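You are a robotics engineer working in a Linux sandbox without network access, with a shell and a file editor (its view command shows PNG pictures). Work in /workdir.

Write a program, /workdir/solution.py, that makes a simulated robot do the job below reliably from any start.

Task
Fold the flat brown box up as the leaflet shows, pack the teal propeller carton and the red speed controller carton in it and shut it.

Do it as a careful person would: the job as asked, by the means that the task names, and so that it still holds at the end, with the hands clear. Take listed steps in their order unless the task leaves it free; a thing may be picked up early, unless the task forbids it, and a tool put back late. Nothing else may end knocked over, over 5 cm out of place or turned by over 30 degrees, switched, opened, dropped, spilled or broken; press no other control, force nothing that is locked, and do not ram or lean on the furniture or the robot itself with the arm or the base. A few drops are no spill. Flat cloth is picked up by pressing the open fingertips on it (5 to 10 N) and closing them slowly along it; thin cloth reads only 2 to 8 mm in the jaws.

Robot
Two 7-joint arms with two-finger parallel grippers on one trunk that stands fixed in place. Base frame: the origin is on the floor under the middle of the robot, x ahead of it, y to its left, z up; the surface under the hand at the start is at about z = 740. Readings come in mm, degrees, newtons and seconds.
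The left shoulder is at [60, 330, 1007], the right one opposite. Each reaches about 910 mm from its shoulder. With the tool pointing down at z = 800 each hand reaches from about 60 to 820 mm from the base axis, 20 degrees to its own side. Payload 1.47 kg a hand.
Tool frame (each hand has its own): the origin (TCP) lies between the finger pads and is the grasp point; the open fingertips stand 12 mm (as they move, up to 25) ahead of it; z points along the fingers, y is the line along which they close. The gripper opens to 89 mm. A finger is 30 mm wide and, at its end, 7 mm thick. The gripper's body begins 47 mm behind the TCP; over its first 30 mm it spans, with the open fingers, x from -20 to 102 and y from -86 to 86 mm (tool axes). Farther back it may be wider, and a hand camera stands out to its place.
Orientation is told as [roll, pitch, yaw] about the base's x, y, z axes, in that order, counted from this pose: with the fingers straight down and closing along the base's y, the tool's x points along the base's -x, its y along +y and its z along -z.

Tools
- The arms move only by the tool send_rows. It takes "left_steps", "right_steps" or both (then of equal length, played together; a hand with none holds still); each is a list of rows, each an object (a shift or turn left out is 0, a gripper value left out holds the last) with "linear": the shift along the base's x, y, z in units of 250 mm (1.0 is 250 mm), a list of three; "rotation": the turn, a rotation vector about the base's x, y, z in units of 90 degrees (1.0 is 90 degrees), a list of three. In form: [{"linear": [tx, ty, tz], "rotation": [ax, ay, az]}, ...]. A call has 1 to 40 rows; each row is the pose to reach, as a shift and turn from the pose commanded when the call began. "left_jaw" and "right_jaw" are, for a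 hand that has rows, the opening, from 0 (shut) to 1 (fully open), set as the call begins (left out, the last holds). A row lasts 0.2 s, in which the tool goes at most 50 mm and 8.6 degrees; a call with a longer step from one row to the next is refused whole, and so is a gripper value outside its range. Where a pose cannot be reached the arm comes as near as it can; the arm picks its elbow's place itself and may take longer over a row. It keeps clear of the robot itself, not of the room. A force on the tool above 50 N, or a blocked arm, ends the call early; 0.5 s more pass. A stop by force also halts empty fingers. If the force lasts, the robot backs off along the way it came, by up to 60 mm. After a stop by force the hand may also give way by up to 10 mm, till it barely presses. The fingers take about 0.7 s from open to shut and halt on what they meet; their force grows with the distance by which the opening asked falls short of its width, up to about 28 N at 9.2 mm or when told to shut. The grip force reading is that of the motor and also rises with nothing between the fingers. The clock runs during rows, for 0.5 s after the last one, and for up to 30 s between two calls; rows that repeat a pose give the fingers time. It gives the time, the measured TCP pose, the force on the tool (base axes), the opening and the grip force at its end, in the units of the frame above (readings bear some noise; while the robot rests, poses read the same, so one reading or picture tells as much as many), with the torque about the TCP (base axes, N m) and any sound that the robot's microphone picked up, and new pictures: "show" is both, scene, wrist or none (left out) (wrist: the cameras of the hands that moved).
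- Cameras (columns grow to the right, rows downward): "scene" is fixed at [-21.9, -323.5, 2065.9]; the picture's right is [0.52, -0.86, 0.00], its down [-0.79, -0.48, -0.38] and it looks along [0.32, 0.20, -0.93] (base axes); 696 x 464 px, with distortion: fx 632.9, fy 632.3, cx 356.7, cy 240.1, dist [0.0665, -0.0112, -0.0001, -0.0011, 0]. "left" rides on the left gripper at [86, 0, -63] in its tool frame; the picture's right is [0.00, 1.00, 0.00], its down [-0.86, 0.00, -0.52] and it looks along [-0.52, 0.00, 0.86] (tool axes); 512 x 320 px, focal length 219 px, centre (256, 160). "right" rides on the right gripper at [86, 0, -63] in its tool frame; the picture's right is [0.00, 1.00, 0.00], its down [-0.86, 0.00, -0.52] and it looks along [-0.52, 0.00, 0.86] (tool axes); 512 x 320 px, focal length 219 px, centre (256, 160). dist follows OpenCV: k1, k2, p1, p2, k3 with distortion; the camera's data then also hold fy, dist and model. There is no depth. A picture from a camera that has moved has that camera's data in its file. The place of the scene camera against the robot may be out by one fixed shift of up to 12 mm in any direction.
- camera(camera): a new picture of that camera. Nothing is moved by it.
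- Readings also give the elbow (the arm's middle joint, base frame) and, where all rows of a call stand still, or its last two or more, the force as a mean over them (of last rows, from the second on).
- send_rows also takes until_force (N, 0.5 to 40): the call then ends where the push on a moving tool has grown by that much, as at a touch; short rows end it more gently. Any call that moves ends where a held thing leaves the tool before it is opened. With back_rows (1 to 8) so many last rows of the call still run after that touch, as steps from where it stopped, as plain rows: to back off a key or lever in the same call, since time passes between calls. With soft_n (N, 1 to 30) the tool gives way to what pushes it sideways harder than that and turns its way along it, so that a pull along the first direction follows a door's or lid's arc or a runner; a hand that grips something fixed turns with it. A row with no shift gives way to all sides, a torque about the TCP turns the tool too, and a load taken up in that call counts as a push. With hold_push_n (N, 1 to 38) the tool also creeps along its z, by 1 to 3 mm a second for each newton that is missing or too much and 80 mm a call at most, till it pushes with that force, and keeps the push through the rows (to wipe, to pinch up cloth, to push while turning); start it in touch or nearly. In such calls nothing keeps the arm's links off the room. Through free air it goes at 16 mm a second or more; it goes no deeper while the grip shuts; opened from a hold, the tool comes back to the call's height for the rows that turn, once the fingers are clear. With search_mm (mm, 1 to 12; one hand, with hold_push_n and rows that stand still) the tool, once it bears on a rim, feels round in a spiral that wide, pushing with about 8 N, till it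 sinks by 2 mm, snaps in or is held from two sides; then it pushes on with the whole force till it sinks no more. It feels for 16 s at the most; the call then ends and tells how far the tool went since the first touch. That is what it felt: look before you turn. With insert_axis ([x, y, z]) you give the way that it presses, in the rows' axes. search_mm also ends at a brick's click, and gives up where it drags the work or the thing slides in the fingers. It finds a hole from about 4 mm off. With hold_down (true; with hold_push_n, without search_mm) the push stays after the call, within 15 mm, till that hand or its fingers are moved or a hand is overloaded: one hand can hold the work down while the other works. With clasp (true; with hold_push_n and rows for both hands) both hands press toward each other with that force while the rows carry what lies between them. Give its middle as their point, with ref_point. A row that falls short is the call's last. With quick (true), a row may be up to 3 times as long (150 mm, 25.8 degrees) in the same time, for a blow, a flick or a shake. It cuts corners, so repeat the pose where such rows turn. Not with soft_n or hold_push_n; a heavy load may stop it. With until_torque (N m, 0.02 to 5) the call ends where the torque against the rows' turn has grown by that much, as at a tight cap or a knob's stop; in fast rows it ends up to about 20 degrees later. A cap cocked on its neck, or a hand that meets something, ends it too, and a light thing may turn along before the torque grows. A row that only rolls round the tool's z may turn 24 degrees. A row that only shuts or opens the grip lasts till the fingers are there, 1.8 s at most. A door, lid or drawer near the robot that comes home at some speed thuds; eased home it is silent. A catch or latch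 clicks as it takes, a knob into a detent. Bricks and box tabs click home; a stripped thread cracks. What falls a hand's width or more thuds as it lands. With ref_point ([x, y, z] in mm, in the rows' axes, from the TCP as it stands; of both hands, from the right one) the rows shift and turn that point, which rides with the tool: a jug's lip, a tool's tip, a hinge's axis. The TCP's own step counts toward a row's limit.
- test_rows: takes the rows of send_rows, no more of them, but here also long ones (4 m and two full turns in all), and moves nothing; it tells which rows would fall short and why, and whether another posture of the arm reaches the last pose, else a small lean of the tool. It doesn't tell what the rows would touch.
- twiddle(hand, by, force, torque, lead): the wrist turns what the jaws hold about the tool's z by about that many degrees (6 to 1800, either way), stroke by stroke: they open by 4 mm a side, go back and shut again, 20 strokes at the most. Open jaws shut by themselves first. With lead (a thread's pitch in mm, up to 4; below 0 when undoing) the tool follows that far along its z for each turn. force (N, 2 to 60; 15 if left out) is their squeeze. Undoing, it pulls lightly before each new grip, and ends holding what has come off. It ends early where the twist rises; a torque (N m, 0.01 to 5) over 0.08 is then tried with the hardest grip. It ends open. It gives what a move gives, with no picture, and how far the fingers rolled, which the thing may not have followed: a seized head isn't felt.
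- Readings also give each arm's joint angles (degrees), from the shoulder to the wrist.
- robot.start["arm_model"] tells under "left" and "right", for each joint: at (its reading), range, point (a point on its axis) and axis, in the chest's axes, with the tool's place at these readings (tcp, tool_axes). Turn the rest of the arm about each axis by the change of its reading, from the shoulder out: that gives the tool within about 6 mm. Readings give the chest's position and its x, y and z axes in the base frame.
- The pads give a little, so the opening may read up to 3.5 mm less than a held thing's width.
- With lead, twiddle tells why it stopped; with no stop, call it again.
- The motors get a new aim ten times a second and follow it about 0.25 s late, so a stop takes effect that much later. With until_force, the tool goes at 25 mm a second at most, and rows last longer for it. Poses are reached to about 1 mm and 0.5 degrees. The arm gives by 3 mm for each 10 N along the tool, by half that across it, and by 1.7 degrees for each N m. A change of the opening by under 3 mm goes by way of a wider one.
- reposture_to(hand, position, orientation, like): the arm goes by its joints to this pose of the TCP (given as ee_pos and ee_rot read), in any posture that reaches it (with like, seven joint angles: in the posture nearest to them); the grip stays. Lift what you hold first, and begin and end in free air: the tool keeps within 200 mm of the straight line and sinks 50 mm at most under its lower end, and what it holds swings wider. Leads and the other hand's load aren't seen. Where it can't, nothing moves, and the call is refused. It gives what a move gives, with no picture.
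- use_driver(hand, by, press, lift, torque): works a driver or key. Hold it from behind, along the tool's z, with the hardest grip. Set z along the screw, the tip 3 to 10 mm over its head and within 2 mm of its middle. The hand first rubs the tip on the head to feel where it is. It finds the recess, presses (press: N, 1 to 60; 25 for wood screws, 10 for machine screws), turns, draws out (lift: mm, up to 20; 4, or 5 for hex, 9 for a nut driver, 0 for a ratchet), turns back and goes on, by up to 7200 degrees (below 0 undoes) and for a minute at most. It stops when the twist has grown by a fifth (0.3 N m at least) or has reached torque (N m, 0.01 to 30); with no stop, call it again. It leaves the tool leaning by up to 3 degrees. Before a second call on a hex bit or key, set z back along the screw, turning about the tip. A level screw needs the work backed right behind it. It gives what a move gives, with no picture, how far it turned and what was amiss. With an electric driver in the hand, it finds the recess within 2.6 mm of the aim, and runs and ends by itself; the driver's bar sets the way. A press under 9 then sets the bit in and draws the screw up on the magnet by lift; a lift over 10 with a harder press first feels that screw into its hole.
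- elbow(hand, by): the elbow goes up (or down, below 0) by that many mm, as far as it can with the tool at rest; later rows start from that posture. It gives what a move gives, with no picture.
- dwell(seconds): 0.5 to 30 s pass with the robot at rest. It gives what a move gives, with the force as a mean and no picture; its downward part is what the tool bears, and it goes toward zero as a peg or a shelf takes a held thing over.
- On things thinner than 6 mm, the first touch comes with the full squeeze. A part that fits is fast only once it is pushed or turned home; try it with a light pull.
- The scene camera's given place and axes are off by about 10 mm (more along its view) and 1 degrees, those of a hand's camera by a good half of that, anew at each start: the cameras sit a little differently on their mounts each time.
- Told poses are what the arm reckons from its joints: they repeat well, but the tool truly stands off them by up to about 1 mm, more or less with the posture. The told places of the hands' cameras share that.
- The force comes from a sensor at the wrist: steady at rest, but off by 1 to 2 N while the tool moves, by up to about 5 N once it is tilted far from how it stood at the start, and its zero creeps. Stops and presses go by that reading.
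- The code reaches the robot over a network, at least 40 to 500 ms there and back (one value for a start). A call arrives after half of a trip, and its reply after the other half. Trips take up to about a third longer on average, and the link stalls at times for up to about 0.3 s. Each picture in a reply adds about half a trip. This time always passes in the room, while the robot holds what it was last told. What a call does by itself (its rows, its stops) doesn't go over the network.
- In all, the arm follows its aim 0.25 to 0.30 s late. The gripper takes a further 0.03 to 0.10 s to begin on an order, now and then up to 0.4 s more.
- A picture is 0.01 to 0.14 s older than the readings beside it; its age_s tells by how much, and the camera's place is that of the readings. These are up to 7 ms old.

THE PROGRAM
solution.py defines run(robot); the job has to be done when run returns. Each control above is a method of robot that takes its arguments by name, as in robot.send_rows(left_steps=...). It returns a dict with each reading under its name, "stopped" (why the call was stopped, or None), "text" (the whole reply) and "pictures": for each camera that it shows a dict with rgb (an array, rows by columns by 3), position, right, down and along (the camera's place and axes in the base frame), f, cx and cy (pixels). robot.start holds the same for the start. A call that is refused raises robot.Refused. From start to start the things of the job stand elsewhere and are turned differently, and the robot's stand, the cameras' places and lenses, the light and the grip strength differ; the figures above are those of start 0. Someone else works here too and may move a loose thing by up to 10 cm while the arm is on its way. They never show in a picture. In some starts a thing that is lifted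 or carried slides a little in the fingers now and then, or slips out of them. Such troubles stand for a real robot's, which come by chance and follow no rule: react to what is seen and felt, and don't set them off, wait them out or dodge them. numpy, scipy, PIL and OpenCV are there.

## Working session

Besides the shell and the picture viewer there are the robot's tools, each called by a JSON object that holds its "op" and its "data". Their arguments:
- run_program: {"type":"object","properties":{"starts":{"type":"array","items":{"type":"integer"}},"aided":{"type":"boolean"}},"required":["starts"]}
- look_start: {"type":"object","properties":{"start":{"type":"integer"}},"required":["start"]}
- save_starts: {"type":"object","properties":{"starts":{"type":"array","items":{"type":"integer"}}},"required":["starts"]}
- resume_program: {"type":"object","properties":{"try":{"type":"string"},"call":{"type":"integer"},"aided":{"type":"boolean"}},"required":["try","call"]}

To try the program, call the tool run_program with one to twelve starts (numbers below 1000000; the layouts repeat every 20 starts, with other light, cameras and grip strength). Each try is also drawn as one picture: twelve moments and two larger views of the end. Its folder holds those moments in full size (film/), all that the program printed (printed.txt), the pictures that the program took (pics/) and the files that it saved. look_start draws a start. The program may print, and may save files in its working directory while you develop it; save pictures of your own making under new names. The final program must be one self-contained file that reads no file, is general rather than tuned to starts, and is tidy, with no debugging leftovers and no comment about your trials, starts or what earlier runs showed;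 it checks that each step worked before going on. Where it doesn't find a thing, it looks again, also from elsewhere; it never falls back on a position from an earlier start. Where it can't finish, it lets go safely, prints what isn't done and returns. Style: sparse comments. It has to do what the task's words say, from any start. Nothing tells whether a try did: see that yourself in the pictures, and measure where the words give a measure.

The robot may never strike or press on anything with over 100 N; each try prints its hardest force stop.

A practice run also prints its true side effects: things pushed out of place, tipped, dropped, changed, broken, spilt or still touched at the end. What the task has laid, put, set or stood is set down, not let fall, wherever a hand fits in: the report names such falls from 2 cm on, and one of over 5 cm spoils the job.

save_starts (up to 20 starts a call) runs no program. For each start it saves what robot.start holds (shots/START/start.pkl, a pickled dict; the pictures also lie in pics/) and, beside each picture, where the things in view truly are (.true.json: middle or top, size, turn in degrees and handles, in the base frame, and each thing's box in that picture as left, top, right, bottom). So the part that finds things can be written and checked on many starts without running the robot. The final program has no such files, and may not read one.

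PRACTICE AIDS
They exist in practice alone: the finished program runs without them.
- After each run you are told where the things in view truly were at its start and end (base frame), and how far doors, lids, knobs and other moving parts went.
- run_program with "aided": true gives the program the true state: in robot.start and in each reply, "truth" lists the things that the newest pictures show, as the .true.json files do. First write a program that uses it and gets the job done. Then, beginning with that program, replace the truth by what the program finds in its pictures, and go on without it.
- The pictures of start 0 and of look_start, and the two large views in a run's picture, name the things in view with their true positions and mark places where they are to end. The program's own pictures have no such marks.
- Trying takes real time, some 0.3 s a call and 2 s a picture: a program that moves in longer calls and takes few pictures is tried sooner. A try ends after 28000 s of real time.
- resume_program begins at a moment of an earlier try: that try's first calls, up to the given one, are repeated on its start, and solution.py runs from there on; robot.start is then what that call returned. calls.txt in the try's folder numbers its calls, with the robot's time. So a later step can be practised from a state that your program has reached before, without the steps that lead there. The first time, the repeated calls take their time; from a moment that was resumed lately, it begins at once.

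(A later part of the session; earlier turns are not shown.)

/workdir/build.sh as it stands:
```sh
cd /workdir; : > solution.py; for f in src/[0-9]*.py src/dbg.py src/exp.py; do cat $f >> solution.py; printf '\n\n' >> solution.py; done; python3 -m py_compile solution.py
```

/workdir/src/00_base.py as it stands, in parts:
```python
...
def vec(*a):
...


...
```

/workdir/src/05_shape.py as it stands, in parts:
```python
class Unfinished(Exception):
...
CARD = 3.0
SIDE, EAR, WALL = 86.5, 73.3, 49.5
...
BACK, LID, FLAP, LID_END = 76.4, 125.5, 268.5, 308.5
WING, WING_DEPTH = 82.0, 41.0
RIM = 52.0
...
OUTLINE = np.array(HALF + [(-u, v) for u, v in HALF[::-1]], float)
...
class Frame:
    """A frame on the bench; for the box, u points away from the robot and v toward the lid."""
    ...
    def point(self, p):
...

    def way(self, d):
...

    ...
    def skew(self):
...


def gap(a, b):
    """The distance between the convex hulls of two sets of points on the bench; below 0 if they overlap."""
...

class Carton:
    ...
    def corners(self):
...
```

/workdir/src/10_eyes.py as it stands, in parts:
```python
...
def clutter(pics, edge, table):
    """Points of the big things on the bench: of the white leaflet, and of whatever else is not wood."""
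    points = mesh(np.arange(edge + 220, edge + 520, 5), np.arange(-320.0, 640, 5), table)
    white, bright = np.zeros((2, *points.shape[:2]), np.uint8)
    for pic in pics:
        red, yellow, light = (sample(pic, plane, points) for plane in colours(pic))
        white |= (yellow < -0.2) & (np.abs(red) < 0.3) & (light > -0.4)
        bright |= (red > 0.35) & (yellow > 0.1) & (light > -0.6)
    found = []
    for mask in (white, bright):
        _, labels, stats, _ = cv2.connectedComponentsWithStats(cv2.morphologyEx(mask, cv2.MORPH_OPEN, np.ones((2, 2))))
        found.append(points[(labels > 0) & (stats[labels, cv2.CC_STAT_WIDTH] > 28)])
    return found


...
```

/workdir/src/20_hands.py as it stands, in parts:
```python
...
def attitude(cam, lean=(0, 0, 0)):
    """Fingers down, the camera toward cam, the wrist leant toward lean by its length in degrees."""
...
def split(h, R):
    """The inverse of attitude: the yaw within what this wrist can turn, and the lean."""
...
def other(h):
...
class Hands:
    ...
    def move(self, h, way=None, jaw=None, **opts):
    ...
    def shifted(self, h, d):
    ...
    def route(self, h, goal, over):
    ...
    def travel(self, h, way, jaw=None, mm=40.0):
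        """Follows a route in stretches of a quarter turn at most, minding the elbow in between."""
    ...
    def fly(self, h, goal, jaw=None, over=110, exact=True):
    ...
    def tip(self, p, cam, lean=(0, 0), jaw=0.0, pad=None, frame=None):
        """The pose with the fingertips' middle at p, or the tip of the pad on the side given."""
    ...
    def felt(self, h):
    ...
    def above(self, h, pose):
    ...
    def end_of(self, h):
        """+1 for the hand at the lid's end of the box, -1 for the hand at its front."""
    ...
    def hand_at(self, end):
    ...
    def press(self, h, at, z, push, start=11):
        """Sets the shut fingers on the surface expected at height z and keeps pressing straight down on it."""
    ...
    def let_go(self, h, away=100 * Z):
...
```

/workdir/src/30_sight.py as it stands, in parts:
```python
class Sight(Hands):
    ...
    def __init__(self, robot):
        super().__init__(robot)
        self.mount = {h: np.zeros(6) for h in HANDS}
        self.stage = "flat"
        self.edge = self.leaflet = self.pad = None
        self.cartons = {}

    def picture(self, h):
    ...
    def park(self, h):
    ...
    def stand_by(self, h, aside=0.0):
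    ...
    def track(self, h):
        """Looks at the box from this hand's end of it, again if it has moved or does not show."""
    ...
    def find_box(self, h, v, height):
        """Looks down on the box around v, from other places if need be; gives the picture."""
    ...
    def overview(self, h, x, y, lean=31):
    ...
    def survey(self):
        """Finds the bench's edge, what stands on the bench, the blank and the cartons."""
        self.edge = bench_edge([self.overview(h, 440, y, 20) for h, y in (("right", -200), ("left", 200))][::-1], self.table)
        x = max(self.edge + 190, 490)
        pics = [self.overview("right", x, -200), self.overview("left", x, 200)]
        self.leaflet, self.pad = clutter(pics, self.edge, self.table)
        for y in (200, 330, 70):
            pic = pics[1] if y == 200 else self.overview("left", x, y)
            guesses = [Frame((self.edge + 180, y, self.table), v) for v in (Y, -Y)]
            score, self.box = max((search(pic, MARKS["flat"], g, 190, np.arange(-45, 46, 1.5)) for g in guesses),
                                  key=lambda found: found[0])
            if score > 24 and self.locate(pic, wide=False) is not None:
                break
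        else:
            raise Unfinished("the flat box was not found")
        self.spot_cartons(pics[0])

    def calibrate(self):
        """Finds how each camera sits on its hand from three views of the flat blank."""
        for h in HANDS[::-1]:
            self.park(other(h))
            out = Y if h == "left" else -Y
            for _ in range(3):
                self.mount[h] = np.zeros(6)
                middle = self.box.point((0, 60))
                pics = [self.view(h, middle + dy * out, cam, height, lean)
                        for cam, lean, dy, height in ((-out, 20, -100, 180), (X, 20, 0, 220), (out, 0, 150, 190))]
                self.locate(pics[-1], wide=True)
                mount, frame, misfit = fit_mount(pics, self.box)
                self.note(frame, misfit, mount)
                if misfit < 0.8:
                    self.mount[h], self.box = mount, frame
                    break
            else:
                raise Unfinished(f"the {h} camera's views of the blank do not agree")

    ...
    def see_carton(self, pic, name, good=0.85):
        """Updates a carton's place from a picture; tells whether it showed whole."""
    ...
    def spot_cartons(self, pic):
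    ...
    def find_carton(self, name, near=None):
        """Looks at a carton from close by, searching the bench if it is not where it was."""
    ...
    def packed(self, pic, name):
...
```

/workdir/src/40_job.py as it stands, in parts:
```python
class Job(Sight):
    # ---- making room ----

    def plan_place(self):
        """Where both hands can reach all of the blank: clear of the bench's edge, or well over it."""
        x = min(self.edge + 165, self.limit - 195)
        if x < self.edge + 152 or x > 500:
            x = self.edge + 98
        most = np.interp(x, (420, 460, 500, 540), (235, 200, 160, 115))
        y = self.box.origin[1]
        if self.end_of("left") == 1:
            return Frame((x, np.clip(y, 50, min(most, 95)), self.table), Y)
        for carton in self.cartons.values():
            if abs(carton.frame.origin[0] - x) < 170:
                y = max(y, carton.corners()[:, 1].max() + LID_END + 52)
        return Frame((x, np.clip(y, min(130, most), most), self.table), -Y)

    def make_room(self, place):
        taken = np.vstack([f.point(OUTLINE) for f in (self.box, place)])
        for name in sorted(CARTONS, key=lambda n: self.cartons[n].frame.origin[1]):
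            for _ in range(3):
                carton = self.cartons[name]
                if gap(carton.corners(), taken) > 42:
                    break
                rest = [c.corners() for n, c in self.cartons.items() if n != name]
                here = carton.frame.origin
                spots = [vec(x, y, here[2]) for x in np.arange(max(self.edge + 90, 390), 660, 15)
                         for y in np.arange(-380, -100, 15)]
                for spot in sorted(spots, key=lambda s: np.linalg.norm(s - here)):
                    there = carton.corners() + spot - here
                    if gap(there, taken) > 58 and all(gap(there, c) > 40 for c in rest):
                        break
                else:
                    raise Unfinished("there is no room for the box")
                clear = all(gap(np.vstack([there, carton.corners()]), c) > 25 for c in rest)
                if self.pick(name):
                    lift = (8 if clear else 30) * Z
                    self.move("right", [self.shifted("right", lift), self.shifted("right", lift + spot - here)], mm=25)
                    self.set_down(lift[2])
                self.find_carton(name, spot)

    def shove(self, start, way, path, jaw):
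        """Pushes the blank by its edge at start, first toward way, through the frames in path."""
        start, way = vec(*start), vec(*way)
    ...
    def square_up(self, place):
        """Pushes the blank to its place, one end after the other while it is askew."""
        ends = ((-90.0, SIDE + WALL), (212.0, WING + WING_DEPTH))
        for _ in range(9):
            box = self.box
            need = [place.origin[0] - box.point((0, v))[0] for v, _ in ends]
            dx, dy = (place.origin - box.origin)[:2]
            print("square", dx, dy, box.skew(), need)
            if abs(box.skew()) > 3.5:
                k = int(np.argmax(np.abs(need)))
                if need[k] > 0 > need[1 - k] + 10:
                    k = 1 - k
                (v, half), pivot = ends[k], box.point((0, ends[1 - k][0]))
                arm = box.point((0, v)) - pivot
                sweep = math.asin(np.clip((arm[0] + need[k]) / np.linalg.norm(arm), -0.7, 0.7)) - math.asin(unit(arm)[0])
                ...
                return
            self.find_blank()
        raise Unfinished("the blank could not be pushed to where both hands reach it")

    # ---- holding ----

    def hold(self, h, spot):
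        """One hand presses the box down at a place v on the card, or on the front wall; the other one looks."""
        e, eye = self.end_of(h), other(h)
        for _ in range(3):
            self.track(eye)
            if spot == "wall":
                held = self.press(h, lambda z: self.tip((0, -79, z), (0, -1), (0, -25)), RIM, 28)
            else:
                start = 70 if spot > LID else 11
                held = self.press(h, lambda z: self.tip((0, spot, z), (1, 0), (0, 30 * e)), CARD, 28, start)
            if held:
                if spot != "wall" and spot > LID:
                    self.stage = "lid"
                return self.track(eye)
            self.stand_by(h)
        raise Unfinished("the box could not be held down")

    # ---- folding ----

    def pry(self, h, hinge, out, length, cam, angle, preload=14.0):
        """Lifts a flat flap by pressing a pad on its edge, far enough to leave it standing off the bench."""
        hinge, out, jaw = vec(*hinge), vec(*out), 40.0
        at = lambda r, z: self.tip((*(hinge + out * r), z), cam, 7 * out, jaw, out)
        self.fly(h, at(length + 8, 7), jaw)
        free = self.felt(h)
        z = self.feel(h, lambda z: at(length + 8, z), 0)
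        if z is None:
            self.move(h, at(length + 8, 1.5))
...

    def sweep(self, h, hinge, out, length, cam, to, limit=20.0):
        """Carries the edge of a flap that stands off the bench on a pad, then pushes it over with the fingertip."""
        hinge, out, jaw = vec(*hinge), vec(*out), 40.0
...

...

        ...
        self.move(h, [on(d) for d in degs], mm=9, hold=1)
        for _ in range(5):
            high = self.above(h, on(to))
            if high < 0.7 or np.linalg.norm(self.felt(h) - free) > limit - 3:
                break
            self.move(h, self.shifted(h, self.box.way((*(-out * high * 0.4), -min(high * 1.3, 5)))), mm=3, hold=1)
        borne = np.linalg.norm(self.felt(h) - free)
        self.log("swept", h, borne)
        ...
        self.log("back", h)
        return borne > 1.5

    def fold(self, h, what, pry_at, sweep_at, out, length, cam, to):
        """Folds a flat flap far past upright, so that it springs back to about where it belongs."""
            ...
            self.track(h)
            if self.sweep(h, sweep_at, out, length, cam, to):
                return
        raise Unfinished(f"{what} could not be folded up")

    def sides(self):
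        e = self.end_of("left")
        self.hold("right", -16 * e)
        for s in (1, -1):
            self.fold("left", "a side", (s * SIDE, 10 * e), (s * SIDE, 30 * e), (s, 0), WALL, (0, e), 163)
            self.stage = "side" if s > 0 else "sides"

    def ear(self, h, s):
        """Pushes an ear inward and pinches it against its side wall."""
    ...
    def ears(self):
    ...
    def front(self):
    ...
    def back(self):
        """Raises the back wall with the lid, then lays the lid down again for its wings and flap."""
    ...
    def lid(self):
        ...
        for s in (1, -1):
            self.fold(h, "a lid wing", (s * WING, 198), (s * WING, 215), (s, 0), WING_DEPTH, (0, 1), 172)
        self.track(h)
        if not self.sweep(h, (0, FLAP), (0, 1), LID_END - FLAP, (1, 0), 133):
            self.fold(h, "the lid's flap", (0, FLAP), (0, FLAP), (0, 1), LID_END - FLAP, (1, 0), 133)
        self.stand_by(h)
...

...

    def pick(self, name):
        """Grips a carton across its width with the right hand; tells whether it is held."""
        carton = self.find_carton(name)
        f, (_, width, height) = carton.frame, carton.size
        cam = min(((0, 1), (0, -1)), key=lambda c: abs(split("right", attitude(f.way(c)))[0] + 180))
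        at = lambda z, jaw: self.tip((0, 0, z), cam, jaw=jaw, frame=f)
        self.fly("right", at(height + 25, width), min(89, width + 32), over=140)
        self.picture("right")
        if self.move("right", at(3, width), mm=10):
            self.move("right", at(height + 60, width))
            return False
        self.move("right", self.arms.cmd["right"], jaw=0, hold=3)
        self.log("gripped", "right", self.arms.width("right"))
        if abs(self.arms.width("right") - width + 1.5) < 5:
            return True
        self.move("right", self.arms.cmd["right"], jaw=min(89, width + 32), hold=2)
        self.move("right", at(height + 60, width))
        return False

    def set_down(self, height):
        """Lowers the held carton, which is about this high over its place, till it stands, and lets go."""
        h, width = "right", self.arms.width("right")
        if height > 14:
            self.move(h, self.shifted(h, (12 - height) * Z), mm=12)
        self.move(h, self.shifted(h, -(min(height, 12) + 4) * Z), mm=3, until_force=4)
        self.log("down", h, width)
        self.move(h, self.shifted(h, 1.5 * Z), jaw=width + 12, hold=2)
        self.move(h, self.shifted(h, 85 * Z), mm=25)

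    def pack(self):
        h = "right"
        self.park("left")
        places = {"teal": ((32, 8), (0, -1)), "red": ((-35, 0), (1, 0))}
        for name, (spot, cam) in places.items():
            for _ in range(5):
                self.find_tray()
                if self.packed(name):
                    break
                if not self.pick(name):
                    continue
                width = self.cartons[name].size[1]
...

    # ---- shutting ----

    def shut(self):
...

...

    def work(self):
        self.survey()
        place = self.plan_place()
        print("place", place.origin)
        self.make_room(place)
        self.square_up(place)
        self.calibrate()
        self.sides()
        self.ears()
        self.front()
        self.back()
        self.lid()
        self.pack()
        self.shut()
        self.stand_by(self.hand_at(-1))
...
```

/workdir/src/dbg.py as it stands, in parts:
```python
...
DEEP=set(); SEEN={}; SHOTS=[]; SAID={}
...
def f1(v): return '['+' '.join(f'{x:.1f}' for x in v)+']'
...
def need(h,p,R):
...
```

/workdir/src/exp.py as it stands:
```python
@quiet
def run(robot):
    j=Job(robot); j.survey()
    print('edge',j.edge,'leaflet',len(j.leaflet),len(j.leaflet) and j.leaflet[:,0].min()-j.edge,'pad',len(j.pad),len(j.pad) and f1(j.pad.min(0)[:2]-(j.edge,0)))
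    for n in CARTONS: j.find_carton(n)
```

```bash
cd /workdir; cp -r src old/src_ctx5; python3 - <<'EOF'
s=open('src/40_job.py').read()
def rep(a,b,cnt=1):
    global s
    assert s.count(a)>=1,a
    s=s.replace(a,b) if cnt==0 else s.replace(a,b,cnt)
a=s.index('    def plan_place(self):'); b=s.index('    def make_room(self, place):')
s=s[:a]+'''    def plan_place(self):
        """Where both hands can reach all of the blank: clear of the bench's edge, or well over it."""
        for x in [x for x in self.edge + vec(165, 158, 152) if x <= 500] + [self.edge + 98]:
            most, wish = np.interp(x, (420, 460, 500, 540), (235, 200, 160, 115)), self.box.origin[1]
            if self.end_of("left") == 1:
                v, low, high = Y, 50, min(most, 95)
            else:
                v, low, high = -Y, min(130, most), most
                wish = max([wish] + [c.corners()[:, 1].max() + LID_END + 52 for c in self.cartons.values()
                                     if abs(c.frame.origin[0] - x) < 170])
            for y in sorted([np.clip(wish, low, high), *np.linspace(low, high, 6)], key=lambda y: abs(y - wish)):
                place = Frame((x, y, self.table), v)
                outline = place.point(OUTLINE)
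                if all(gap(outline, points) > room for points, room in self.clutter):
                    return place
        return place

'''+s[b:]
rep('''    def make_room(self, place):
        taken''','''    def make_room(self, place, room):
        """Moves the cartons that lie within room mm of the blank's way to its place."""
        taken''')
rep('''            for _ in range(3):
                carton = self.cartons[name]
                if gap(carton.corners(), taken) > 42:
                    break
''','''            for _ in range(5):
                carton = self.cartons[name]
                if gap(carton.corners(), taken) > room:
                    break
                carton = self.find_carton(name)
''')
rep('''                if self.pick(name):
                    lift = (8 if clear else 30) * Z
                    self.move("right", [self.shifted("right", lift), self.shifted("right", lift + spot - here)], mm=25)
                    self.set_down(lift[2])
                self.find_carton(name, spot)
''','''                if self.pick(name):
                    lift = (14 if clear else 36) * Z
                    self.move("right", [self.shifted("right", lift), self.shifted("right", lift + spot - here)], mm=25)
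                    self.set_down(lift[2])
                    self.find_carton(name, spot)
            else:
                raise Unfinished(f"the {name} carton could not be moved out of the way")
''')
rep('''        for _ in range(9):
            box = self.box''','''        for _ in range(12):
            box = self.box''')
rep('''            self.find_blank()
        raise Unfinished("the blank could not be pushed to where both hands reach it")
''','''            self.find_box("left", 60, 260)
        raise Unfinished("the blank could not be pushed to where both hands reach it")

    def at_place(self, place, slack):
        return np.all(np.abs(place.origin - self.box.origin)[:2] < vec(9, 15) + slack) and abs(self.box.skew()) < 3.5 + slack / 4

    def arrange(self):
        """Brings the blank to where it can be folded, with nothing in the way, and holds it there."""
        for rounds in range(4):
            place = self.plan_place()
            self.log("place", "right", place.origin)
            self.make_room(place, 42)
            if rounds or not self.at_place(place, 0):
                self.find_box("left", 60, 260)
            self.square_up(place)
            if not rounds:
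                self.calibrate()
            self.park("left")
            self.spot_cartons(self.overview("right", max(self.edge + 190, 490), -200))
            self.make_room(self.box, 28)
            self.hold("right", -16 * self.end_of("left"))
            if self.at_place(place, 14):
                return
            self.let_go("right")
        raise Unfinished("the blank does not stay in its place")
''')
a=s.index('    def hold(self, h, spot):'); b=s.index('    # ---- folding ----')
s=s[:a]+'''    def hold(self, h, spot):
        """One hand presses the box down at a place v on the card, or on the front wall; the other one looks."""
        e, eye, self.held_at = self.end_of(h), other(h), spot
        if spot == "wall":
            v, z, cam, lean, start = -79, RIM, (0, -1), (0, -25), 11
        else:
            v, z, cam, lean, start = spot, CARD, (1, 0), (0, 30 * e), 70 if spot > LID else 11
        for _ in range(4):
            self.track(eye)
            finger = self.box.point((0, v))
            if self.press(h, lambda z: self.tip((0, v, z), cam, lean), z, 28, start):
                stage = self.stage
                if v > LID and stage == "open":
                    self.stage = "lid"
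                self.track(eye)
                if np.linalg.norm(self.box.point((0, v)) - finger) < 9:
                    return
                self.stage = stage
            self.stand_by(h)
        raise Unfinished("the box could not be held down")

    def keep_hold(self, h):
        if self.felt(h)[2] < 17:
            self.stand_by(h)
            self.hold(h, self.held_at)

'''+s[b:]
rep('''        hinge, out, jaw = vec(*hinge), vec(*out), 40.0
        at = lambda r, z: self.tip((*(hinge + out * r), z), cam, 7 * out, jaw, out)
        self.fly(h, at(length + 8, 7), jaw)''','''        hinge, out, jaw = vec(*hinge), vec(*out), 40.0
        at = lambda r, z: self.tip((*(hinge + out * r), z), cam, 7 * out, jaw, out)
        self.keep_hold(other(h))
        self.fly(h, at(length + 8, 7), jaw)''')
rep('''    def sweep(self, h, hinge, out, length, cam, to, limit=20.0):
        """Carries the edge of a flap that stands off the bench on a pad, then pushes it over with the fingertip."""''',
'''    def sweep(self, h, hinge, out, length, cam, to):
        """Carries the edge of a raised flap on a pad, then pushes it over; gives the force it meets at the end."""''')
rep('> limit - 3:','> 17:')
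rep('        return borne > 1.5\n','        return borne\n')
rep('''    def fold(self, h, what, pry_at, sweep_at, out, length, cam, to):''','''    def fold(self, h, what, pry_at, sweep_at, out, length, cam, to, least):''')
rep('''            if self.sweep(h, sweep_at, out, length, cam, to):
                return''','''            if self.sweep(h, sweep_at, out, length, cam, to) > least:
                return''')
rep('''        self.hold("right", -16 * e)
        for s in (1, -1):''','''        for s in (1, -1):''')
rep('(s, 0), WALL, (0, e), 163)','(s, 0), WALL, (0, e), 163, 5)')
rep('self.stage = "side" if s > 0 else "sides"','self.stage = "one side" if s > 0 else "sides"')
rep('''                for _ in range(3):
                    self.track(h)
                    if self.ear(h, s):''','''                for _ in range(3):
                    self.keep_hold(other(h))
                    self.track(h)
                    if self.ear(h, s):''')
rep('''(s, 0), WING_DEPTH, (0, 1), 172)
''','''(s, 0), WING_DEPTH, (0, 1), 172, 1.5)
            self.stage = "one wing" if s > 0 else "wings"
''')
rep('''        if not self.sweep(h, (0, FLAP), (0, 1), LID_END - FLAP, (1, 0), 133):''','''        if self.sweep(h, (0, FLAP), (0, 1), LID_END - FLAP, (1, 0), 133) < 1.5:''')
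rep('(0, 1), LID_END - FLAP, (1, 0), 133)\n        self.stand_by(h)','(0, 1), LID_END - FLAP, (1, 0), 133, 1.5)\n        self.stand_by(h)')
a=s.index('    def pick(self, name):'); b=s.index('    # ---- shutting ----')
s=s[:a]+'''    def pick(self, name):
        """Grips a carton across its width with the right hand; tells whether it is held."""
        h, carton = "right", self.cartons[name]
        f, (_, width, height) = carton.frame, carton.size
        cam = min(((0, 1), (0, -1)), key=lambda c: abs(split(h, attitude(f.way(c)))[0] + 180))
        at = lambda z: self.tip((0, 0, z), cam, jaw=width, frame=f)
        self.fly(h, at(height + 25), min(89, width + 34), over=140)
        if not self.see_carton(self.picture(h), name, 0.7) or gap(f.origin[None], self.cartons[name].frame.origin[None]) > 9:
            self.move(h, at(height + 90))
            return False
        self.move(h, at(3), mm=5, hold=1, until_force=10)
        if self.above(h, at(0)) < height - 9:
            self.move(h, self.shifted(h, max(0, self.felt(h)[2] / 4) * Z), jaw=0, hold=3)
            self.log("gripped", h, self.arms.width(h))
            self.carrying = abs(self.arms.width(h) - width + 1.5) < 5
            if self.carrying:
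                return True
            self.move(h, self.arms.cmd[h], jaw=min(89, width + 34), hold=2)
        self.move(h, at(height + 90))
        return False

    def set_down(self, height, early=25.0):
        """Lowers the held carton, about this high over its place, till it stands; keeps it if it stands too early."""
        h, width = "right", self.arms.width("right")
        goal = self.shifted(h, -height * Z)
        if width > 12:
            self.move(h, self.shifted(h, -(height + 4) * Z), mm=4, hold=1, until_force=4.5)
            self.log("down", h, width, self.above(h, goal))
            if self.above(h, goal) > early:
                self.move(h, (goal[0] + height * Z, goal[1]), mm=20)
                return
            self.move(h, self.shifted(h, 1.5 * Z), jaw=width + 12, hold=2)
        self.carrying = False
        self.move(h, self.shifted(h, 85 * Z), mm=25)

    def pack(self):
        h = "right"
        self.park("left")
        places = {"teal": ((32, 8), (0, -1)), "red": ((-35, 0), (1, 0))}
        for name, (spot, cam) in places.items():
            for _ in range(6):
                if self.packed(self.find_box(h, 0, 190), name):
                    break
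                carton = self.find_carton(name)
                if not self.pick(name):
                    continue
                grasp = self.arms.cmd[h]
                at = lambda z: self.tip((*spot, CARD + 3 + z), cam, jaw=carton.size[1])
                self.travel(h, self.route(h, at(RIM + 14), 125), mm=30)
                self.log("carried", h, self.arms.width(h))
                self.set_down(RIM + 14)
                if self.carrying:
                    self.travel(h, self.route(h, (grasp[0] + 30 * Z, grasp[1]), 125), mm=30)
                    self.set_down(30, early=99)
            else:
                raise Unfinished(f"the {name} carton is not in the box")

'''+s[b:]
a=s.index('    def work(self):')
s=s[:a]+'''    def work(self):
        self.survey()
        self.arrange()
        self.sides()
        self.ears()
        self.front()
        self.back()
        self.lid()
        self.pack()
        self.shut()
        self.stand_by(self.hand_at(-1))
        self.track(self.hand_at(1))
        self.track(self.hand_at(-1))
'''
rep('''class Job(Sight):
''','''class Job(Sight):
    def __init__(self, robot):
        super().__init__(robot)
        self.held_at = None
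        self.carrying = False

''')
rep('print("square", dx, dy, box.skew(), need)','self.log("square", "left", dx, dy, box.skew())')
open('src/40_job.py','w').write(s)

s=open('src/30_sight.py').read()
rep('self.edge = self.leaflet = self.pad = None','self.edge = self.clutter = None')
rep('self.leaflet, self.pad = clutter(pics, self.edge, self.table)','self.clutter = clutter(pics, self.edge, self.table)')
open('src/30_sight.py','w').write(s)

s=open('src/10_eyes.py').read()
rep('''"""Points of the big things on the bench: of the white leaflet, and of whatever else is not wood."""''','''"""The big things at the back of the bench, such as the white leaflet: their outlines and the room they need."""''')
rep('''    for mask in (white, bright):
        _, labels, stats, _ = cv2.connectedComponentsWithStats(cv2.morphologyEx(mask, cv2.MORPH_OPEN, np.ones((2, 2))))
        found.append(points[(labels > 0) & (stats[labels, cv2.CC_STAT_WIDTH] > 28)])
''','''    for mask, room in ((white, 58), (bright, 25)):
        _, labels, stats, _ = cv2.connectedComponentsWithStats(cv2.morphologyEx(mask, cv2.MORPH_OPEN, np.ones((2, 2))))
        found += [(cv2.convexHull(np.float32(points[labels == k, :2]))[:, 0], room)
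                  for k in range(1, len(stats)) if stats[k, cv2.CC_STAT_WIDTH] > 28]
''')
open('src/10_eyes.py','w').write(s)
open('src/exp.py','w').write('''@quiet
def run(robot):
    DEEP.update(("swing","upright","entered","free"))
    j=Job(robot)
    try: j.work()
    finally: print('edge',j.edge,[(r,f1(p.min(0)-(j.edge,0)),f1(p.max(0)-(j.edge,0))) for p,r in j.clutter or []])
''')
EOF
python3 - <<'EOF'
import cv2, numpy as np
h=cv2.convexHull(np.float32([[3,4]])); print(h, cv2.pointPolygonTest(h,(0.,0.),True))
EOF
bash build.sh; grep -n "gap(f.origin" src/40_job.py
```

```text
[[[3. 4.]]] -5.0
370:        if not self.see_carton(self.picture(h), name, 0.7) or gap(f.origin[None], self.cartons[name].frame.origin[None]) > 9:
```

```bash
cd /workdir; python3 - <<'EOF'
s=open('src/40_job.py').read()
s=s.replace('''        if not self.see_carton(self.picture(h), name, 0.7) or gap(f.origin[None], self.cartons[name].frame.origin[None]) > 9:
''','''        if not self.see_carton(self.picture(h), name, 0.7) or carton.shift_to(self.cartons[name]) > 11:
''')
open('src/40_job.py','w').write(s)
s=open('src/05_shape.py').read()
s+='''
    def shift_to(self, carton):
        return np.linalg.norm(self.corners()[:, None] - carton.corners()[None], axis=2).min(axis=1).max()
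'''
open('src/05_shape.py','w').write(s)
EOF
bash build.sh
```

```text
(no output)
```

{"op": "run_program", "data": {"starts": [21,22], "aided": true}}

```text
start 21: the program ran to its end; ended at 179 s after 98 calls; force stops 0; side effects: none; picture: runs/049_start21/film.png
truly, at the start (base frame, mm): flat brown box middle [426.0, 166.0, 741.0], turned -159.0 degrees; teal propeller carton middle [442.0, -258.0, 750.0], turned 1.0 degrees; flat brown box inside top [426.0, 165.0, 743.0], turned -159.0 degrees; red speed controller carton middle [346.0, -147.0, 750.0], turned 86.0 degrees; flat brown box back wall middle [461.0, 71.0, 741.0], turned to -0.0 degrees (shut 90.0, open 0.0); flat brown box left side middle [530.0, 205.0, 741.0], turned to 0.0 degrees (shut 90.0, open 0.0); flat brown box right side middle [321.0, 127.0, 741.0], turned to 0.0 degrees (shut 90.0, open 0.0); flat brown box left back ear middle [565.0, 111.0, 741.0], turned to 0.0 degrees (shut 90.0, open 0.0); flat brown box lid flap middle [527.0, -104.0, 741.0], turned to 0.0 degrees (shut 90.0, open 0.0); flat brown box right back ear middle [357.0, 33.0, 741.0], turned to 0.0 degrees (shut 90.0, open 0.0); flat brown box front wall middle [390.0, 261.0, 741.0], turned to -0.0 degrees (shut 90.0, open 0.0); flat brown box lid middle [495.0, -19.0, 741.0], turned to 0.0 degrees (shut 90.0, open 0.0); flat brown box wall top middle [380.0, 287.0, 741.0], turned to -0.0 degrees (shut 90.0, open 0.0); flat brown box left front ear middle [494.0, 301.0, 741.0], turned to -0.0 degrees (shut 90.0, open 0.0); flat brown box right front ear middle [286.0, 223.0, 741.0], turned to -0.0 degrees (shut 90.0, open 0.0); flat brown box right lid wing middle [401.0, -57.0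, 741.0], turned to 0.0 degrees (shut 90.0, open 0.0)
truly, at the end (base frame, mm): flat brown box middle [437.0, 225.0, 742.0], turned -180.0 degrees; teal propeller carton middle [442.0, -258.0, 750.0], turned 1.0 degrees; flat brown box inside top [437.0, 223.0, 743.0], turned -180.0 degrees; red speed controller carton middle [389.0, -351.0, 750.0], turned 85.0 degrees; flat brown box inner wall middle [436.0, 381.0, 742.0], turned to -0.0 degrees (shut 90.0, open 0.0); flat brown box wall top middle [436.0, 354.0, 742.0], turned to 0.0 degrees (shut 90.0, open 0.0); flat brown box front wall middle [436.0, 326.0, 742.0], turned to 0.0 degrees (shut 90.0, open 0.0); flat brown box left front ear middle [547.0, 328.0, 742.0], turned to 0.0 degrees (shut 90.0, open 0.0); flat brown box right front ear middle [325.0, 327.0, 742.0], turned to 0.0 degrees (shut 90.0, open 0.0); flat brown box lid flap middle [438.0, -64.0, 742.0], turned to -0.1 degrees (shut 90.0, open 0.0); flat brown box left side middle [548.0, 225.0, 742.0], turned to 0.0 degrees (shut 90.0, open 0.0); flat brown box right side middle [325.0, 224.0, 742.0], turned to 0.0 degrees (shut 90.0, open 0.0); flat brown box back wall middle [437.0, 124.0, 742.0], turned to -0.0 degrees (shut 90.0, open 0.0); flat brown box lid middle [437.0, 28.0, 742.0], turned to 0.0 degrees (shut 90.0, open 0.0); flat brown box left back ear middle [548.0, 125.0, 742.0], turned to 0.0 degrees (shut 90.0, open 0.0); flat brown box right lid wing middle [337.0, 24.0, 742.0], turned to 0.0 degrees (shut 90.0, open 0.0)
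truly, parts that move: flat brown box back wall turns from 90 (shut) to 0 (open) degrees: -0 at the start, -0 to -0 on the way, -0 at the end; flat brown box left side turns from 90 (shut) to 0 (open) degrees: 0 at the start, 0 to 0 on the way, 0 at the end; flat brown box right side turns from 90 (shut) to 0 (open) degrees: 0 at the start, -0.1 to 0 on the way, 0 at the end; flat brown box left back ear turns from 90 (shut) to 0 (open) degrees: 0 at the start, 0 to 0 on the way, 0 at the end; flat brown box lid flap turns from 90 (shut) to 0 (open) degrees: 0 at the start, -0.1 to 0 on the way, -0.1 at the end; flat brown box right back ear turns from 90 (shut) to 0 (open) degrees: 0 at the start, 0 to 0 on the way, 0 at the end; flat brown box front wall turns from 90 (shut) to 0 (open) degrees: -0 at the start, -0 to -0 on the way, 0 at the end; flat brown box lid turns from 90 (shut) to 0 (open) degrees: 0 at the start, 0 to 0 on the way, 0 at the end

start 22: the program ran to its end; ended at 689 s after 402 calls; force stops 1, the hardest at 50 N; side effects: none; picture: runs/049_start22/film.png
truly, at the start (base frame, mm): flat brown box middle [415.0, 276.0, 741.0], turned 169.0 degrees; teal propeller carton middle [351.0, -166.0, 750.0], turned -170.0 degrees; flat brown box inside top [415.0, 275.0, 743.0], turned 169.0 degrees; red speed controller carton middle [511.0, -147.0, 750.0], turned 169.0 degrees; flat brown box lid flap middle [358.0, -7.0, 741.0], turned to 0.0 degrees (shut 90.0, open 0.0); flat brown box left lid wing middle [475.0, 60.0, 741.0], turned to 0.0 degrees (shut 90.0, open 0.0); flat brown box back wall middle [395.0, 177.0, 741.0], turned to -0.0 degrees (shut 90.0, open 0.0); flat brown box right side middle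 [306.0, 298.0, 741.0], turned to 0.0 degrees (shut 90.0, open 0.0); flat brown box right back ear middle [287.0, 199.0, 741.0], turned to 0.0 degrees (shut 90.0, open 0.0); flat brown box lid middle [376.0, 83.0, 741.0], turned to 0.0 degrees (shut 90.0, open 0.0); flat brown box front wall middle [435.0, 375.0, 741.0], turned to -0.0 degrees (shut 90.0, open 0.0); flat brown box left side middle [524.0, 254.0, 741.0], turned to 0.0 degrees (shut 90.0, open 0.0); flat brown box left back ear middle [504.0, 156.0, 741.0], turned to 0.0 degrees (shut 90.0, open 0.0); flat brown box right front ear middle [327.0, 399.0, 741.0], turned to -0.0 degrees (shut 90.0, open 0.0); flat brown box wall top middle [441.0, 403.0, 741.0], turned to -0.0 degrees (shut 90.0, open 0.0); flat brown box inner wall middle [446.0, 430.0, 741.0], turned to 0.0 degrees (shut 90.0, open 0.0)
truly, at the end (base frame, mm): flat brown box middle [386.0, 239.0, 741.0], turned -179.0 degrees; flat brown box inside top [386.0, 237.0, 743.0], turned -179.0 degrees; flat brown box wall top middle [385.0, 312.0, 791.0], turned to 80.1 degrees (shut 90.0, open 0.0); flat brown box front wall middle [385.0, 316.0, 766.0], turned to 89.5 degrees (shut 90.0, open 0.0); flat brown box lid flap middle [385.0, 304.0, 772.0], turned to 87.5 degrees (shut 90.0, open 0.0); flat brown box inner wall middle [385.0, 309.0, 768.0], turned to 98.9 degrees (shut 90.0, open 0.0); flat brown box left front ear middle [442.0, 313.0, 766.0], turned to 89.6 degrees (shut 90.0, open 0.0); flat brown box right front ear middle [327.0, 312.0, 766.0], turned to 89.6 degrees (shut 90.0, open 0.0); flat brown box back wall middle [387.0, 161.0, 766.0], turned to 87.4 degrees (shut 90.0, open 0.0); flat brown box lid middle [386.0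, 232.0, 791.0], turned to 92.1 degrees (shut 90.0, open 0.0); flat brown box right back ear middle [328.0, 165.0, 766.0], turned to 89.8 degrees (shut 90.0, open 0.0); flat brown box left back ear middle [446.0, 167.0, 766.0], turned to 89.8 degrees (shut 90.0, open 0.0); flat brown box left lid wing middle [467.0, 236.0, 772.0], turned to 92.1 degrees (shut 90.0, open 0.0); flat brown box right lid wing middle [305.0, 234.0, 772.0], turned to 92.1 degrees (shut 90.0, open 0.0); flat brown box left side middle [473.0, 240.0, 766.0], turned to 89.2 degrees (shut 90.0, open 0.0); flat brown box right side middle [299.0, 238.0, 766.0], turned to 89.2 degrees (shut 90.0, open 0.0)
truly, parts that move: flat brown box lid flap turns from 90 (shut) to 0 (open) degrees: 0 at the start, -0.6 to 137.2 on the way, 87.5 at the end; flat brown box left lid wing turns from 90 (shut) to 0 (open) degrees: 0 at the start, 0 to 172 on the way, 92.1 at the end; flat brown box back wall turns from 90 (shut) to 0 (open) degrees: -0 at the start, -0 to 90.6 on the way, 87.4 at the end; flat brown box right side turns from 90 (shut) to 0 (open) degrees: 0 at the start, 0 to 160.4 on the way, 89.2 at the end; flat brown box right back ear turns from 90 (shut) to 0 (open) degrees: 0 at the start, -76 to 172.1 on the way, 89.8 at the end; flat brown box lid turns from 90 (shut) to 0 (open) degrees: 0 at the start, -0.9 to 92.1 on the way, 92.1 at the end; flat brown box front wall turns from 90 (shut) to 0 (open) degrees: -0 at the start, -0.2 to 91.3 on the way, 89.5 at the end; flat brown box left side turns from 90 (shut) to 0 (open) degrees: 0 at the start, -0.1 to 160.4 on the way, 89.2 at the end
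```

```bash
cd /workdir; cut -c1-190 runs/049_start21/log.txt; echo; grep -E "see|!|edge|Trace|Error" runs/049_start22/log.txt | cut -c1-130
```

```text
   see 3 l flat [420.0 163.5 21.1] 28.8 [8.2 8.0] err [-6.3 -0.5 0.6]
   see 3 l flat teal 20.0 [438.2 -252.4] 0.97 err [-3.8 5.6 0.4]
   see 3 l flat red 20.0 [343.9 -143.7] 0.84 err [-2.1 3.3 -4.0]
20s place r [433.    223.625 740.   ]  [-60.5 366.2 269.6] F [-0.1 0.9 0.8]  box [6.5 -0.1] 0 
   see 4 r flat red 20.0 [337.2 -144.9] 0.91 err [-8.8 2.1 0.1]
   see 5 r flat red 20.0 [342.8 -153.3] 0.94 err [-3.2 -6.3 -1.9]
   see 6 r flat red 20.0 [337.1 -145.1] 0.90 err [-8.9 1.9 -0.8]
   see 7 r flat red 20.0 [342.3 -153.3] 0.94 err [-3.7 -6.3 -2.0]
47s gripped r 49.2  [-189.3 257.4 2.9] F [-0.3 -0.0 0.2]  box [6.5 -0.1] 0 
53s down r 49.2 -0.2 stopped [-213.7 467.4 2.7] F [-0.6 0.2 0.9]  box [6.5 -0.1] 0 
   see 8 r flat red 20.0 [380.9 -349.0] 0.89 err [-8.1 2.0 -0.3]
   see 9 l flat [416.2 162.2 21.1] 28.3 [8.4 9.5] err [-9.8 0.6 0.5]
63s square l 16.8 61.4 21.1  [-42.7 42.8 248.7] F [0.2 -0.2 -0.1]  box [10.5 -0.0] 0 
73s bench r 1.0  [151.3 211.7 4.7] F [-1.3 0.9 3.4]  box [10.5 -0.0] 0 
77s shoved r  [78.8 233.9 8.4] F [-0.0 0.9 0.7]  box [-16.0 -9.1] -12 
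   see 10 l flat [390.2 162.3 9.0] 27.9 [9.5 8.3] err [-8.1 1.6 0.3]
   see 11 l flat [390.2 161.4 9.1] 27.4 [9.6 8.8] err [-8.2 2.6 0.4]
86s square l 42.8 62.2 9.1  [-11.4 57.5 248.6] F [0.2 -0.2 -0.1]  box [8.3 -2.3] 0 
92s bench l 0.8  [-163.6 -89.9 4.3] F [0.1 -0.1 0.1]  box [8.3 -2.3] 0 
96s shoved l  [-95.7 -113.2 9.1] F [0.1 0.0 -0.1]  box [43.3 6.3] -8 
   see 12 l flat [424.8 159.4 1.5] 27.9 [9.6 8.9] err [-8.7 2.8 0.4]
   see 13 l flat [425.0 159.2 1.6] 28.1 [9.2 8.7] err [-8.4 3.1 0.5]
102s square l 8.0 64.5 1.6  [-41.7 58.3 248.4] F [-0.1 -0.2 -0.2]  box [9.1 -2.6] -1 
113s bench r 0.9  [-0.1 337.2 0.0] F [-1.4 1.0 4.9]  box [9.1 -2.6] -1 
117s shoved r  [-0.3 264.8 3.1] F [-0.1 -0.1 -0.1]  box [13.9 -65.5] -2 
   see 14 l flat [427.0 220.5 0.8] 27.1 [9.4 9.7] err [-8.4 5.0 0.6]
   see 15 l flat [429.0 221.6 0.8] 29.0 [10.5 8.5] err [-7.0 3.5 0.5]
128s square l 4.0 2.0 0.8  [1.6 61.0 248.6] F [-0.1 -0.1 0.0]  box [8.0 -3.3] -1 
   see 18 r flat [437.6 229.8 -0.3] 31.0 [11.0 12.6] err [-0.8 -4.8 -0.5]
   see 18 r flat [434.4 226.0 0.2] 0.3 [2.3 -2.8 -7.5 0.3 0.1 -0.3] err [-2.3 -1.1 -0.1]
   see 21 l flat [437.6 221.9 0.8] 32.4 [9.6 10.2] err [-0.2 3.2 0.6]
   see 21 l flat [435.0 225.0 0.2] 0.3 [-2.3 -1.7 -8.5 0.4 -0.3 0.3] err [-1.6 0.0 0.0]
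   see 22 r flat teal 20.0 [439.7 -257.1] 0.98 err [-2.3 0.9 0.5]
   see 22 r flat red 50.0 [352.9 -401.8] 0.00 err [-36.1 -50.8 -51.8]
  ! 179s view ['the right forearm leant on something, up to 51 N'] stopped in row 7 (right hand): the arm was blocked (forearm on something outside); the com
179s fly r [39.2, -30.9, -31.5, 149.2, -23.5, 49.2, 23.7] [ 389.48646763 -349.02680819  900.        ] stopped [-11.8 520.2 187.3] F [0.3 0.3 0.4]  box [2.0 -0.0] 0 
edge 268.0 [(58, '[415.0 -190.0]', '[515.0 295.0]')]
lf.overview("right", max(self.edge + 190, 490), -200))
    ~~~~~~~~~~~~~~~~~^^^^^^^^^^^^^^^^^^^^^^^^^^^^^^^^^^^^^^^^^^^^^^^^^^^^^^^^^
  File "solution.py", line 754, in spot_cartons
    self.find_carton(name)
    ~~~~~~~~~~~~~~~~^^^^^^
  File "solution.py", line 763, in find_carton
    pic = self.view("right", near, X, 160, np.interp(near[0], (450, 600), (0, 20)))
  File "solution.py", line 654, in view
    self.fly(h, (p, R), 89, over=min(height, 170), exact=False)
    ~~~~~~~~^^^^^^^^^^^^^^^^^^^^^^^^^^^^^^^^^^^^^^^^^^^^^^^^^^^
  File "solution.py", line 568, in fly
    raise Unfinished(f"the {h} hand did not get to its place")
<run_path>.Unfinished: the right hand did not get to its place

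{}{'overview': -398, 'view': -422}

   see 3 l flat [414.9 282.9 -11.2] 27.6 [11.8 11.2] err [-1.3 -7.1 0.2]
   see 3 l flat teal 20.0 [351.4 -163.1] 0.99 err [0.4 2.9 -1.4]
   see 3 l flat red 20.0 [511.0 -144.4] 0.97 err [-0.0 2.6 0.7]
   see 4 l flat [414.4 283.7 -11.0] 34.3 [12.5 12.1] err [-1.8 -7.8 0.4]
   see 5 l flat [374.0 283.2 -1.7] 34.6 [12.6 14.4] err [0.0 -7.8 0.4]
   see 6 l flat [374.2 283.3 -1.7] 36.6 [12.0 13.6] err [0.1 -7.9 0.4]
   see 7 l flat [376.0 241.3 0.1] 36.9 [11.2 14.1] err [0.4 -7.6 0.2]
   see 8 l flat [374.8 241.2 0.1] 36.1 [12.9 14.9] err [-0.6 -7.5 0.3]
   see 11 r flat [377.4 235.3 -0.4] 38.0 [16.9 14.9] err [1.0 -1.3 -0.2]
   see 11 r flat [376.3 234.6 -0.4] 0.3 [2.6 -1.0 -2.1 -0.0 -0.2 -0.1] err [-0.0 -0.6 -0.2]
   see 14 l flat [367.7 236.8 0.0] 42.2 [15.0 16.3] err [-8.3 -2.8 0.2]
   see 14 l flat [373.9 235.1 -0.5] 0.4 [6.7 3.9 -2.8 0.4 -0.1 0.5] err [-1.2 -1.1 -0.3]
   see 15 r flat teal 20.0 [349.5 -164.8] 0.99 err [-1.5 1.2 -1.4]
   see 15 r flat red 20.0 [511.5 -145.7] 0.98 err [0.5 1.3 -0.8]
   see 16 l flat [373.5 234.6 -0.5] 37.9 [16.2 17.5] err [-1.5 -0.6 -0.3]
   see 17 l flat [374.3 235.8 -0.3] 31.4 [14.9 11.5] err [-1.9 -0.8 -0.1]
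   see 18 l flat [372.8 236.2 0.0] 27.3 [15.3 9.4] err [-1.2 -1.2 -0.1]
  ! 158s pry ["left hand out of reach, approached as far as the arm can: row 9 (row 9: the arm would meet the robot's body; short 
   see 19 l one side [382.1 235.3 -0.9] 25.8 [14.2 7.7] err [-2.3 -1.3 -0.1]
   see 20 l sides [382.6 235.1 -1.0] 23.4 [12.8 7.4] err [-1.5 -1.1 -0.2]
   see 21 l sides [382.8 235.4 -1.1] 23.3 [13.7 6.9] err [-1.3 -1.4 -0.3]
   see 22 r sides [382.3 234.1 -0.8] 27.9 [12.0 12.7] err [0.1 -1.1 -0.3]
   see 23 r sides [382.7 234.2 -0.9] 27.3 [14.1 11.2] err [-0.4 -1.2 -0.4]
   see 24 r sides [382.7 234.1 -0.9] 27.5 [14.1 11.2] err [-0.3 -1.1 -0.3]
   see 25 r sides [383.2 234.2 -0.8] 26.1 [12.5 10.3] err [0.1 -1.2 -0.2]
   see 26 l ears [380.2 235.6 -0.8] 21.2 [8.2 9.9] err [-1.5 -2.6 -0.2]
   see 27 l ears [380.5 236.6 -0.5] 21.0 [11.0 5.5] err [-2.3 -1.5 -0.1]
   see 28 l ears [380.7 236.3 -0.6] 19.8 [10.3 5.7] err [-1.9 -1.3 -0.1]
   see 29 l ears [380.7 233.3 -0.7] 20.3 [11.4 3.9] err [-2.0 -3.3 -0.1]
363s wedge l -57.3 15  [2.7 -51.7 18.5] F [1.8 8.5 5.9] sL=87 fw=90 top=51 in=123 box [2.3 2.3] 0 
365s wedge l -62.7 15  [1.8 -56.1 17.4] F [1.3 11.5 3.8] sR=88 top=57 box [2.3 -0.7] 1 
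366s wedge l -64.7 12  [1.8 -56.8 16.2] F [-1.1 14.8 8.9] top=59 in=121 box [2.3 -0.7] 1 
367s wedge l -65.1 9  [2.4 -57.2 13.4] F [-0.3 15.1 9.3]  box [2.3 -0.7] 1 
368s wedge l -65.4 6  [2.3 -57.3 12.1] F [-4.9 15.2 16.7] top=62 in=118 box [2.2 -1.7] 1 
369s wedge l -67.7 3  [2.9 -57.8 10.5] F [-10.4 19.3 26.7] top=73 in=107 box [2.2 -1.7] 0 
  ! 370s roll [] stopped in row 2 (left hand): the force on the tool passed its limit at 50 N (the readings
370s wedge l -68.8 0 stopped [5.2 -59.1 8.3] F [-1.2 1.1 3.7] top=81 in=98 box [3.2 -3.7] 0 
   see 30 r tray [384.9 241.5 -0.3] 26.3 [14.7 10.4] err [-0.0 -1.5 -0.3]
   see 31 r tray [384.9 241.8 -0.3] 26.9 [14.6 9.7] err [0.0 -1.8 -0.3]
   see 32 r tray [385.0 244.5 -0.5] 25.8 [14.2 8.4] err [0.0 -1.6 -0.4]
   see 33 r open [384.9 239.4 0.1] 14.5 [5.2 6.2] err [-0.5 -2.4 -0.5]
   see 34 r lid [384.9 239.4 0.3] 14.1 [8.2 5.0] err [-0.0 -3.4 -0.4]
   see 35 r lid [385.9 239.3 -0.3] 14.4 [7.5 5.1] err [0.3 -4.3 -0.5]
   see 36 r one wing [386.3 239.2 0.3] 12.3 [5.5 5.0] err [0.4 -4.2 -0.4]
   see 37 r wings [387.9 238.8 -0.0] 10.6 [5.1 4.5] err [1.0 -3.8 -0.7]
   see 38 r open [385.8 237.7 -0.2] 17.7 [4.3 8.8] err [1.0 -1.6 -0.9]
   see 39 r open teal 20.0 [348.8 -166.3] 0.98 err [-2.2 -0.3 -0.2]
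   see 40 r open teal 20.0 [362.6 -154.0] 0.99 err [-12.4 -10.0 0.2]
   see 41 r open [385.5 237.4 0.0] 18.6 [4.4 8.7] err [0.6 -1.0 -0.6]
   see 42 r open teal 20.0 [411.3 -110.6] 0.99 err [0.3 1.4 -1.0]
   see 43 r open teal 20.0 [409.1 -111.7] 0.99 err [-1.9 0.3 -0.6]
   see 44 r open [385.4 239.2 0.2] 18.6 [4.4 8.7] err [0.6 -0.7 -0.5]
   see 45 r open [385.5 239.2 0.2] 18.5 [4.6 8.3] err [0.7 -0.7 -0.5]
   see 46 r open red 20.0 [512.3 -146.5] 0.98 err [1.3 0.5 -0.3]
   see 47 r open red 20.0 [510.2 -146.3] 0.91 err [-0.8 0.7 0.8]
   see 48 r open [385.6 239.6 0.0] 16.9 [3.9 8.6] err [0.7 -1.3 -0.7]
   see 49 r open [386.0 240.3 0.7] 14.1 [7.3 3.8] err [1.1 -1.3 -0.0]
   see 50 r open [386.1 244.0 0.2] 14.3 [7.0 5.1] err [-0.3 -5.0 -0.5]
   see 51 r shut [387.1 234.5 0.8] 6.9 [3.4 2.8] err [1.0 4.5 -0.0]
   see 52 r shut [386.9 234.7 0.7] 7.0 [3.5 2.9] err [0.8 4.3 -0.1]
   see 53 r shut [387.2 234.8 0.6] 5.5 [2.4 2.7] err [0.6 4.1 -0.2]
   see 54 r shut [386.7 235.3 0.5] 5.8 [2.4 2.7] err [-0.3 3.9 -0.3]
   see 55 r shut [386.8 234.7 0.4] 7.1 [3.3 2.9] err [-0.5 4.3 -0.4]
edge 211.0 [(58, '[380.0 -120.0]', '[515.0 315.0]')]
Traceback (most recent call last):
<run_path>.Unfinished: the box is not to be seen
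```

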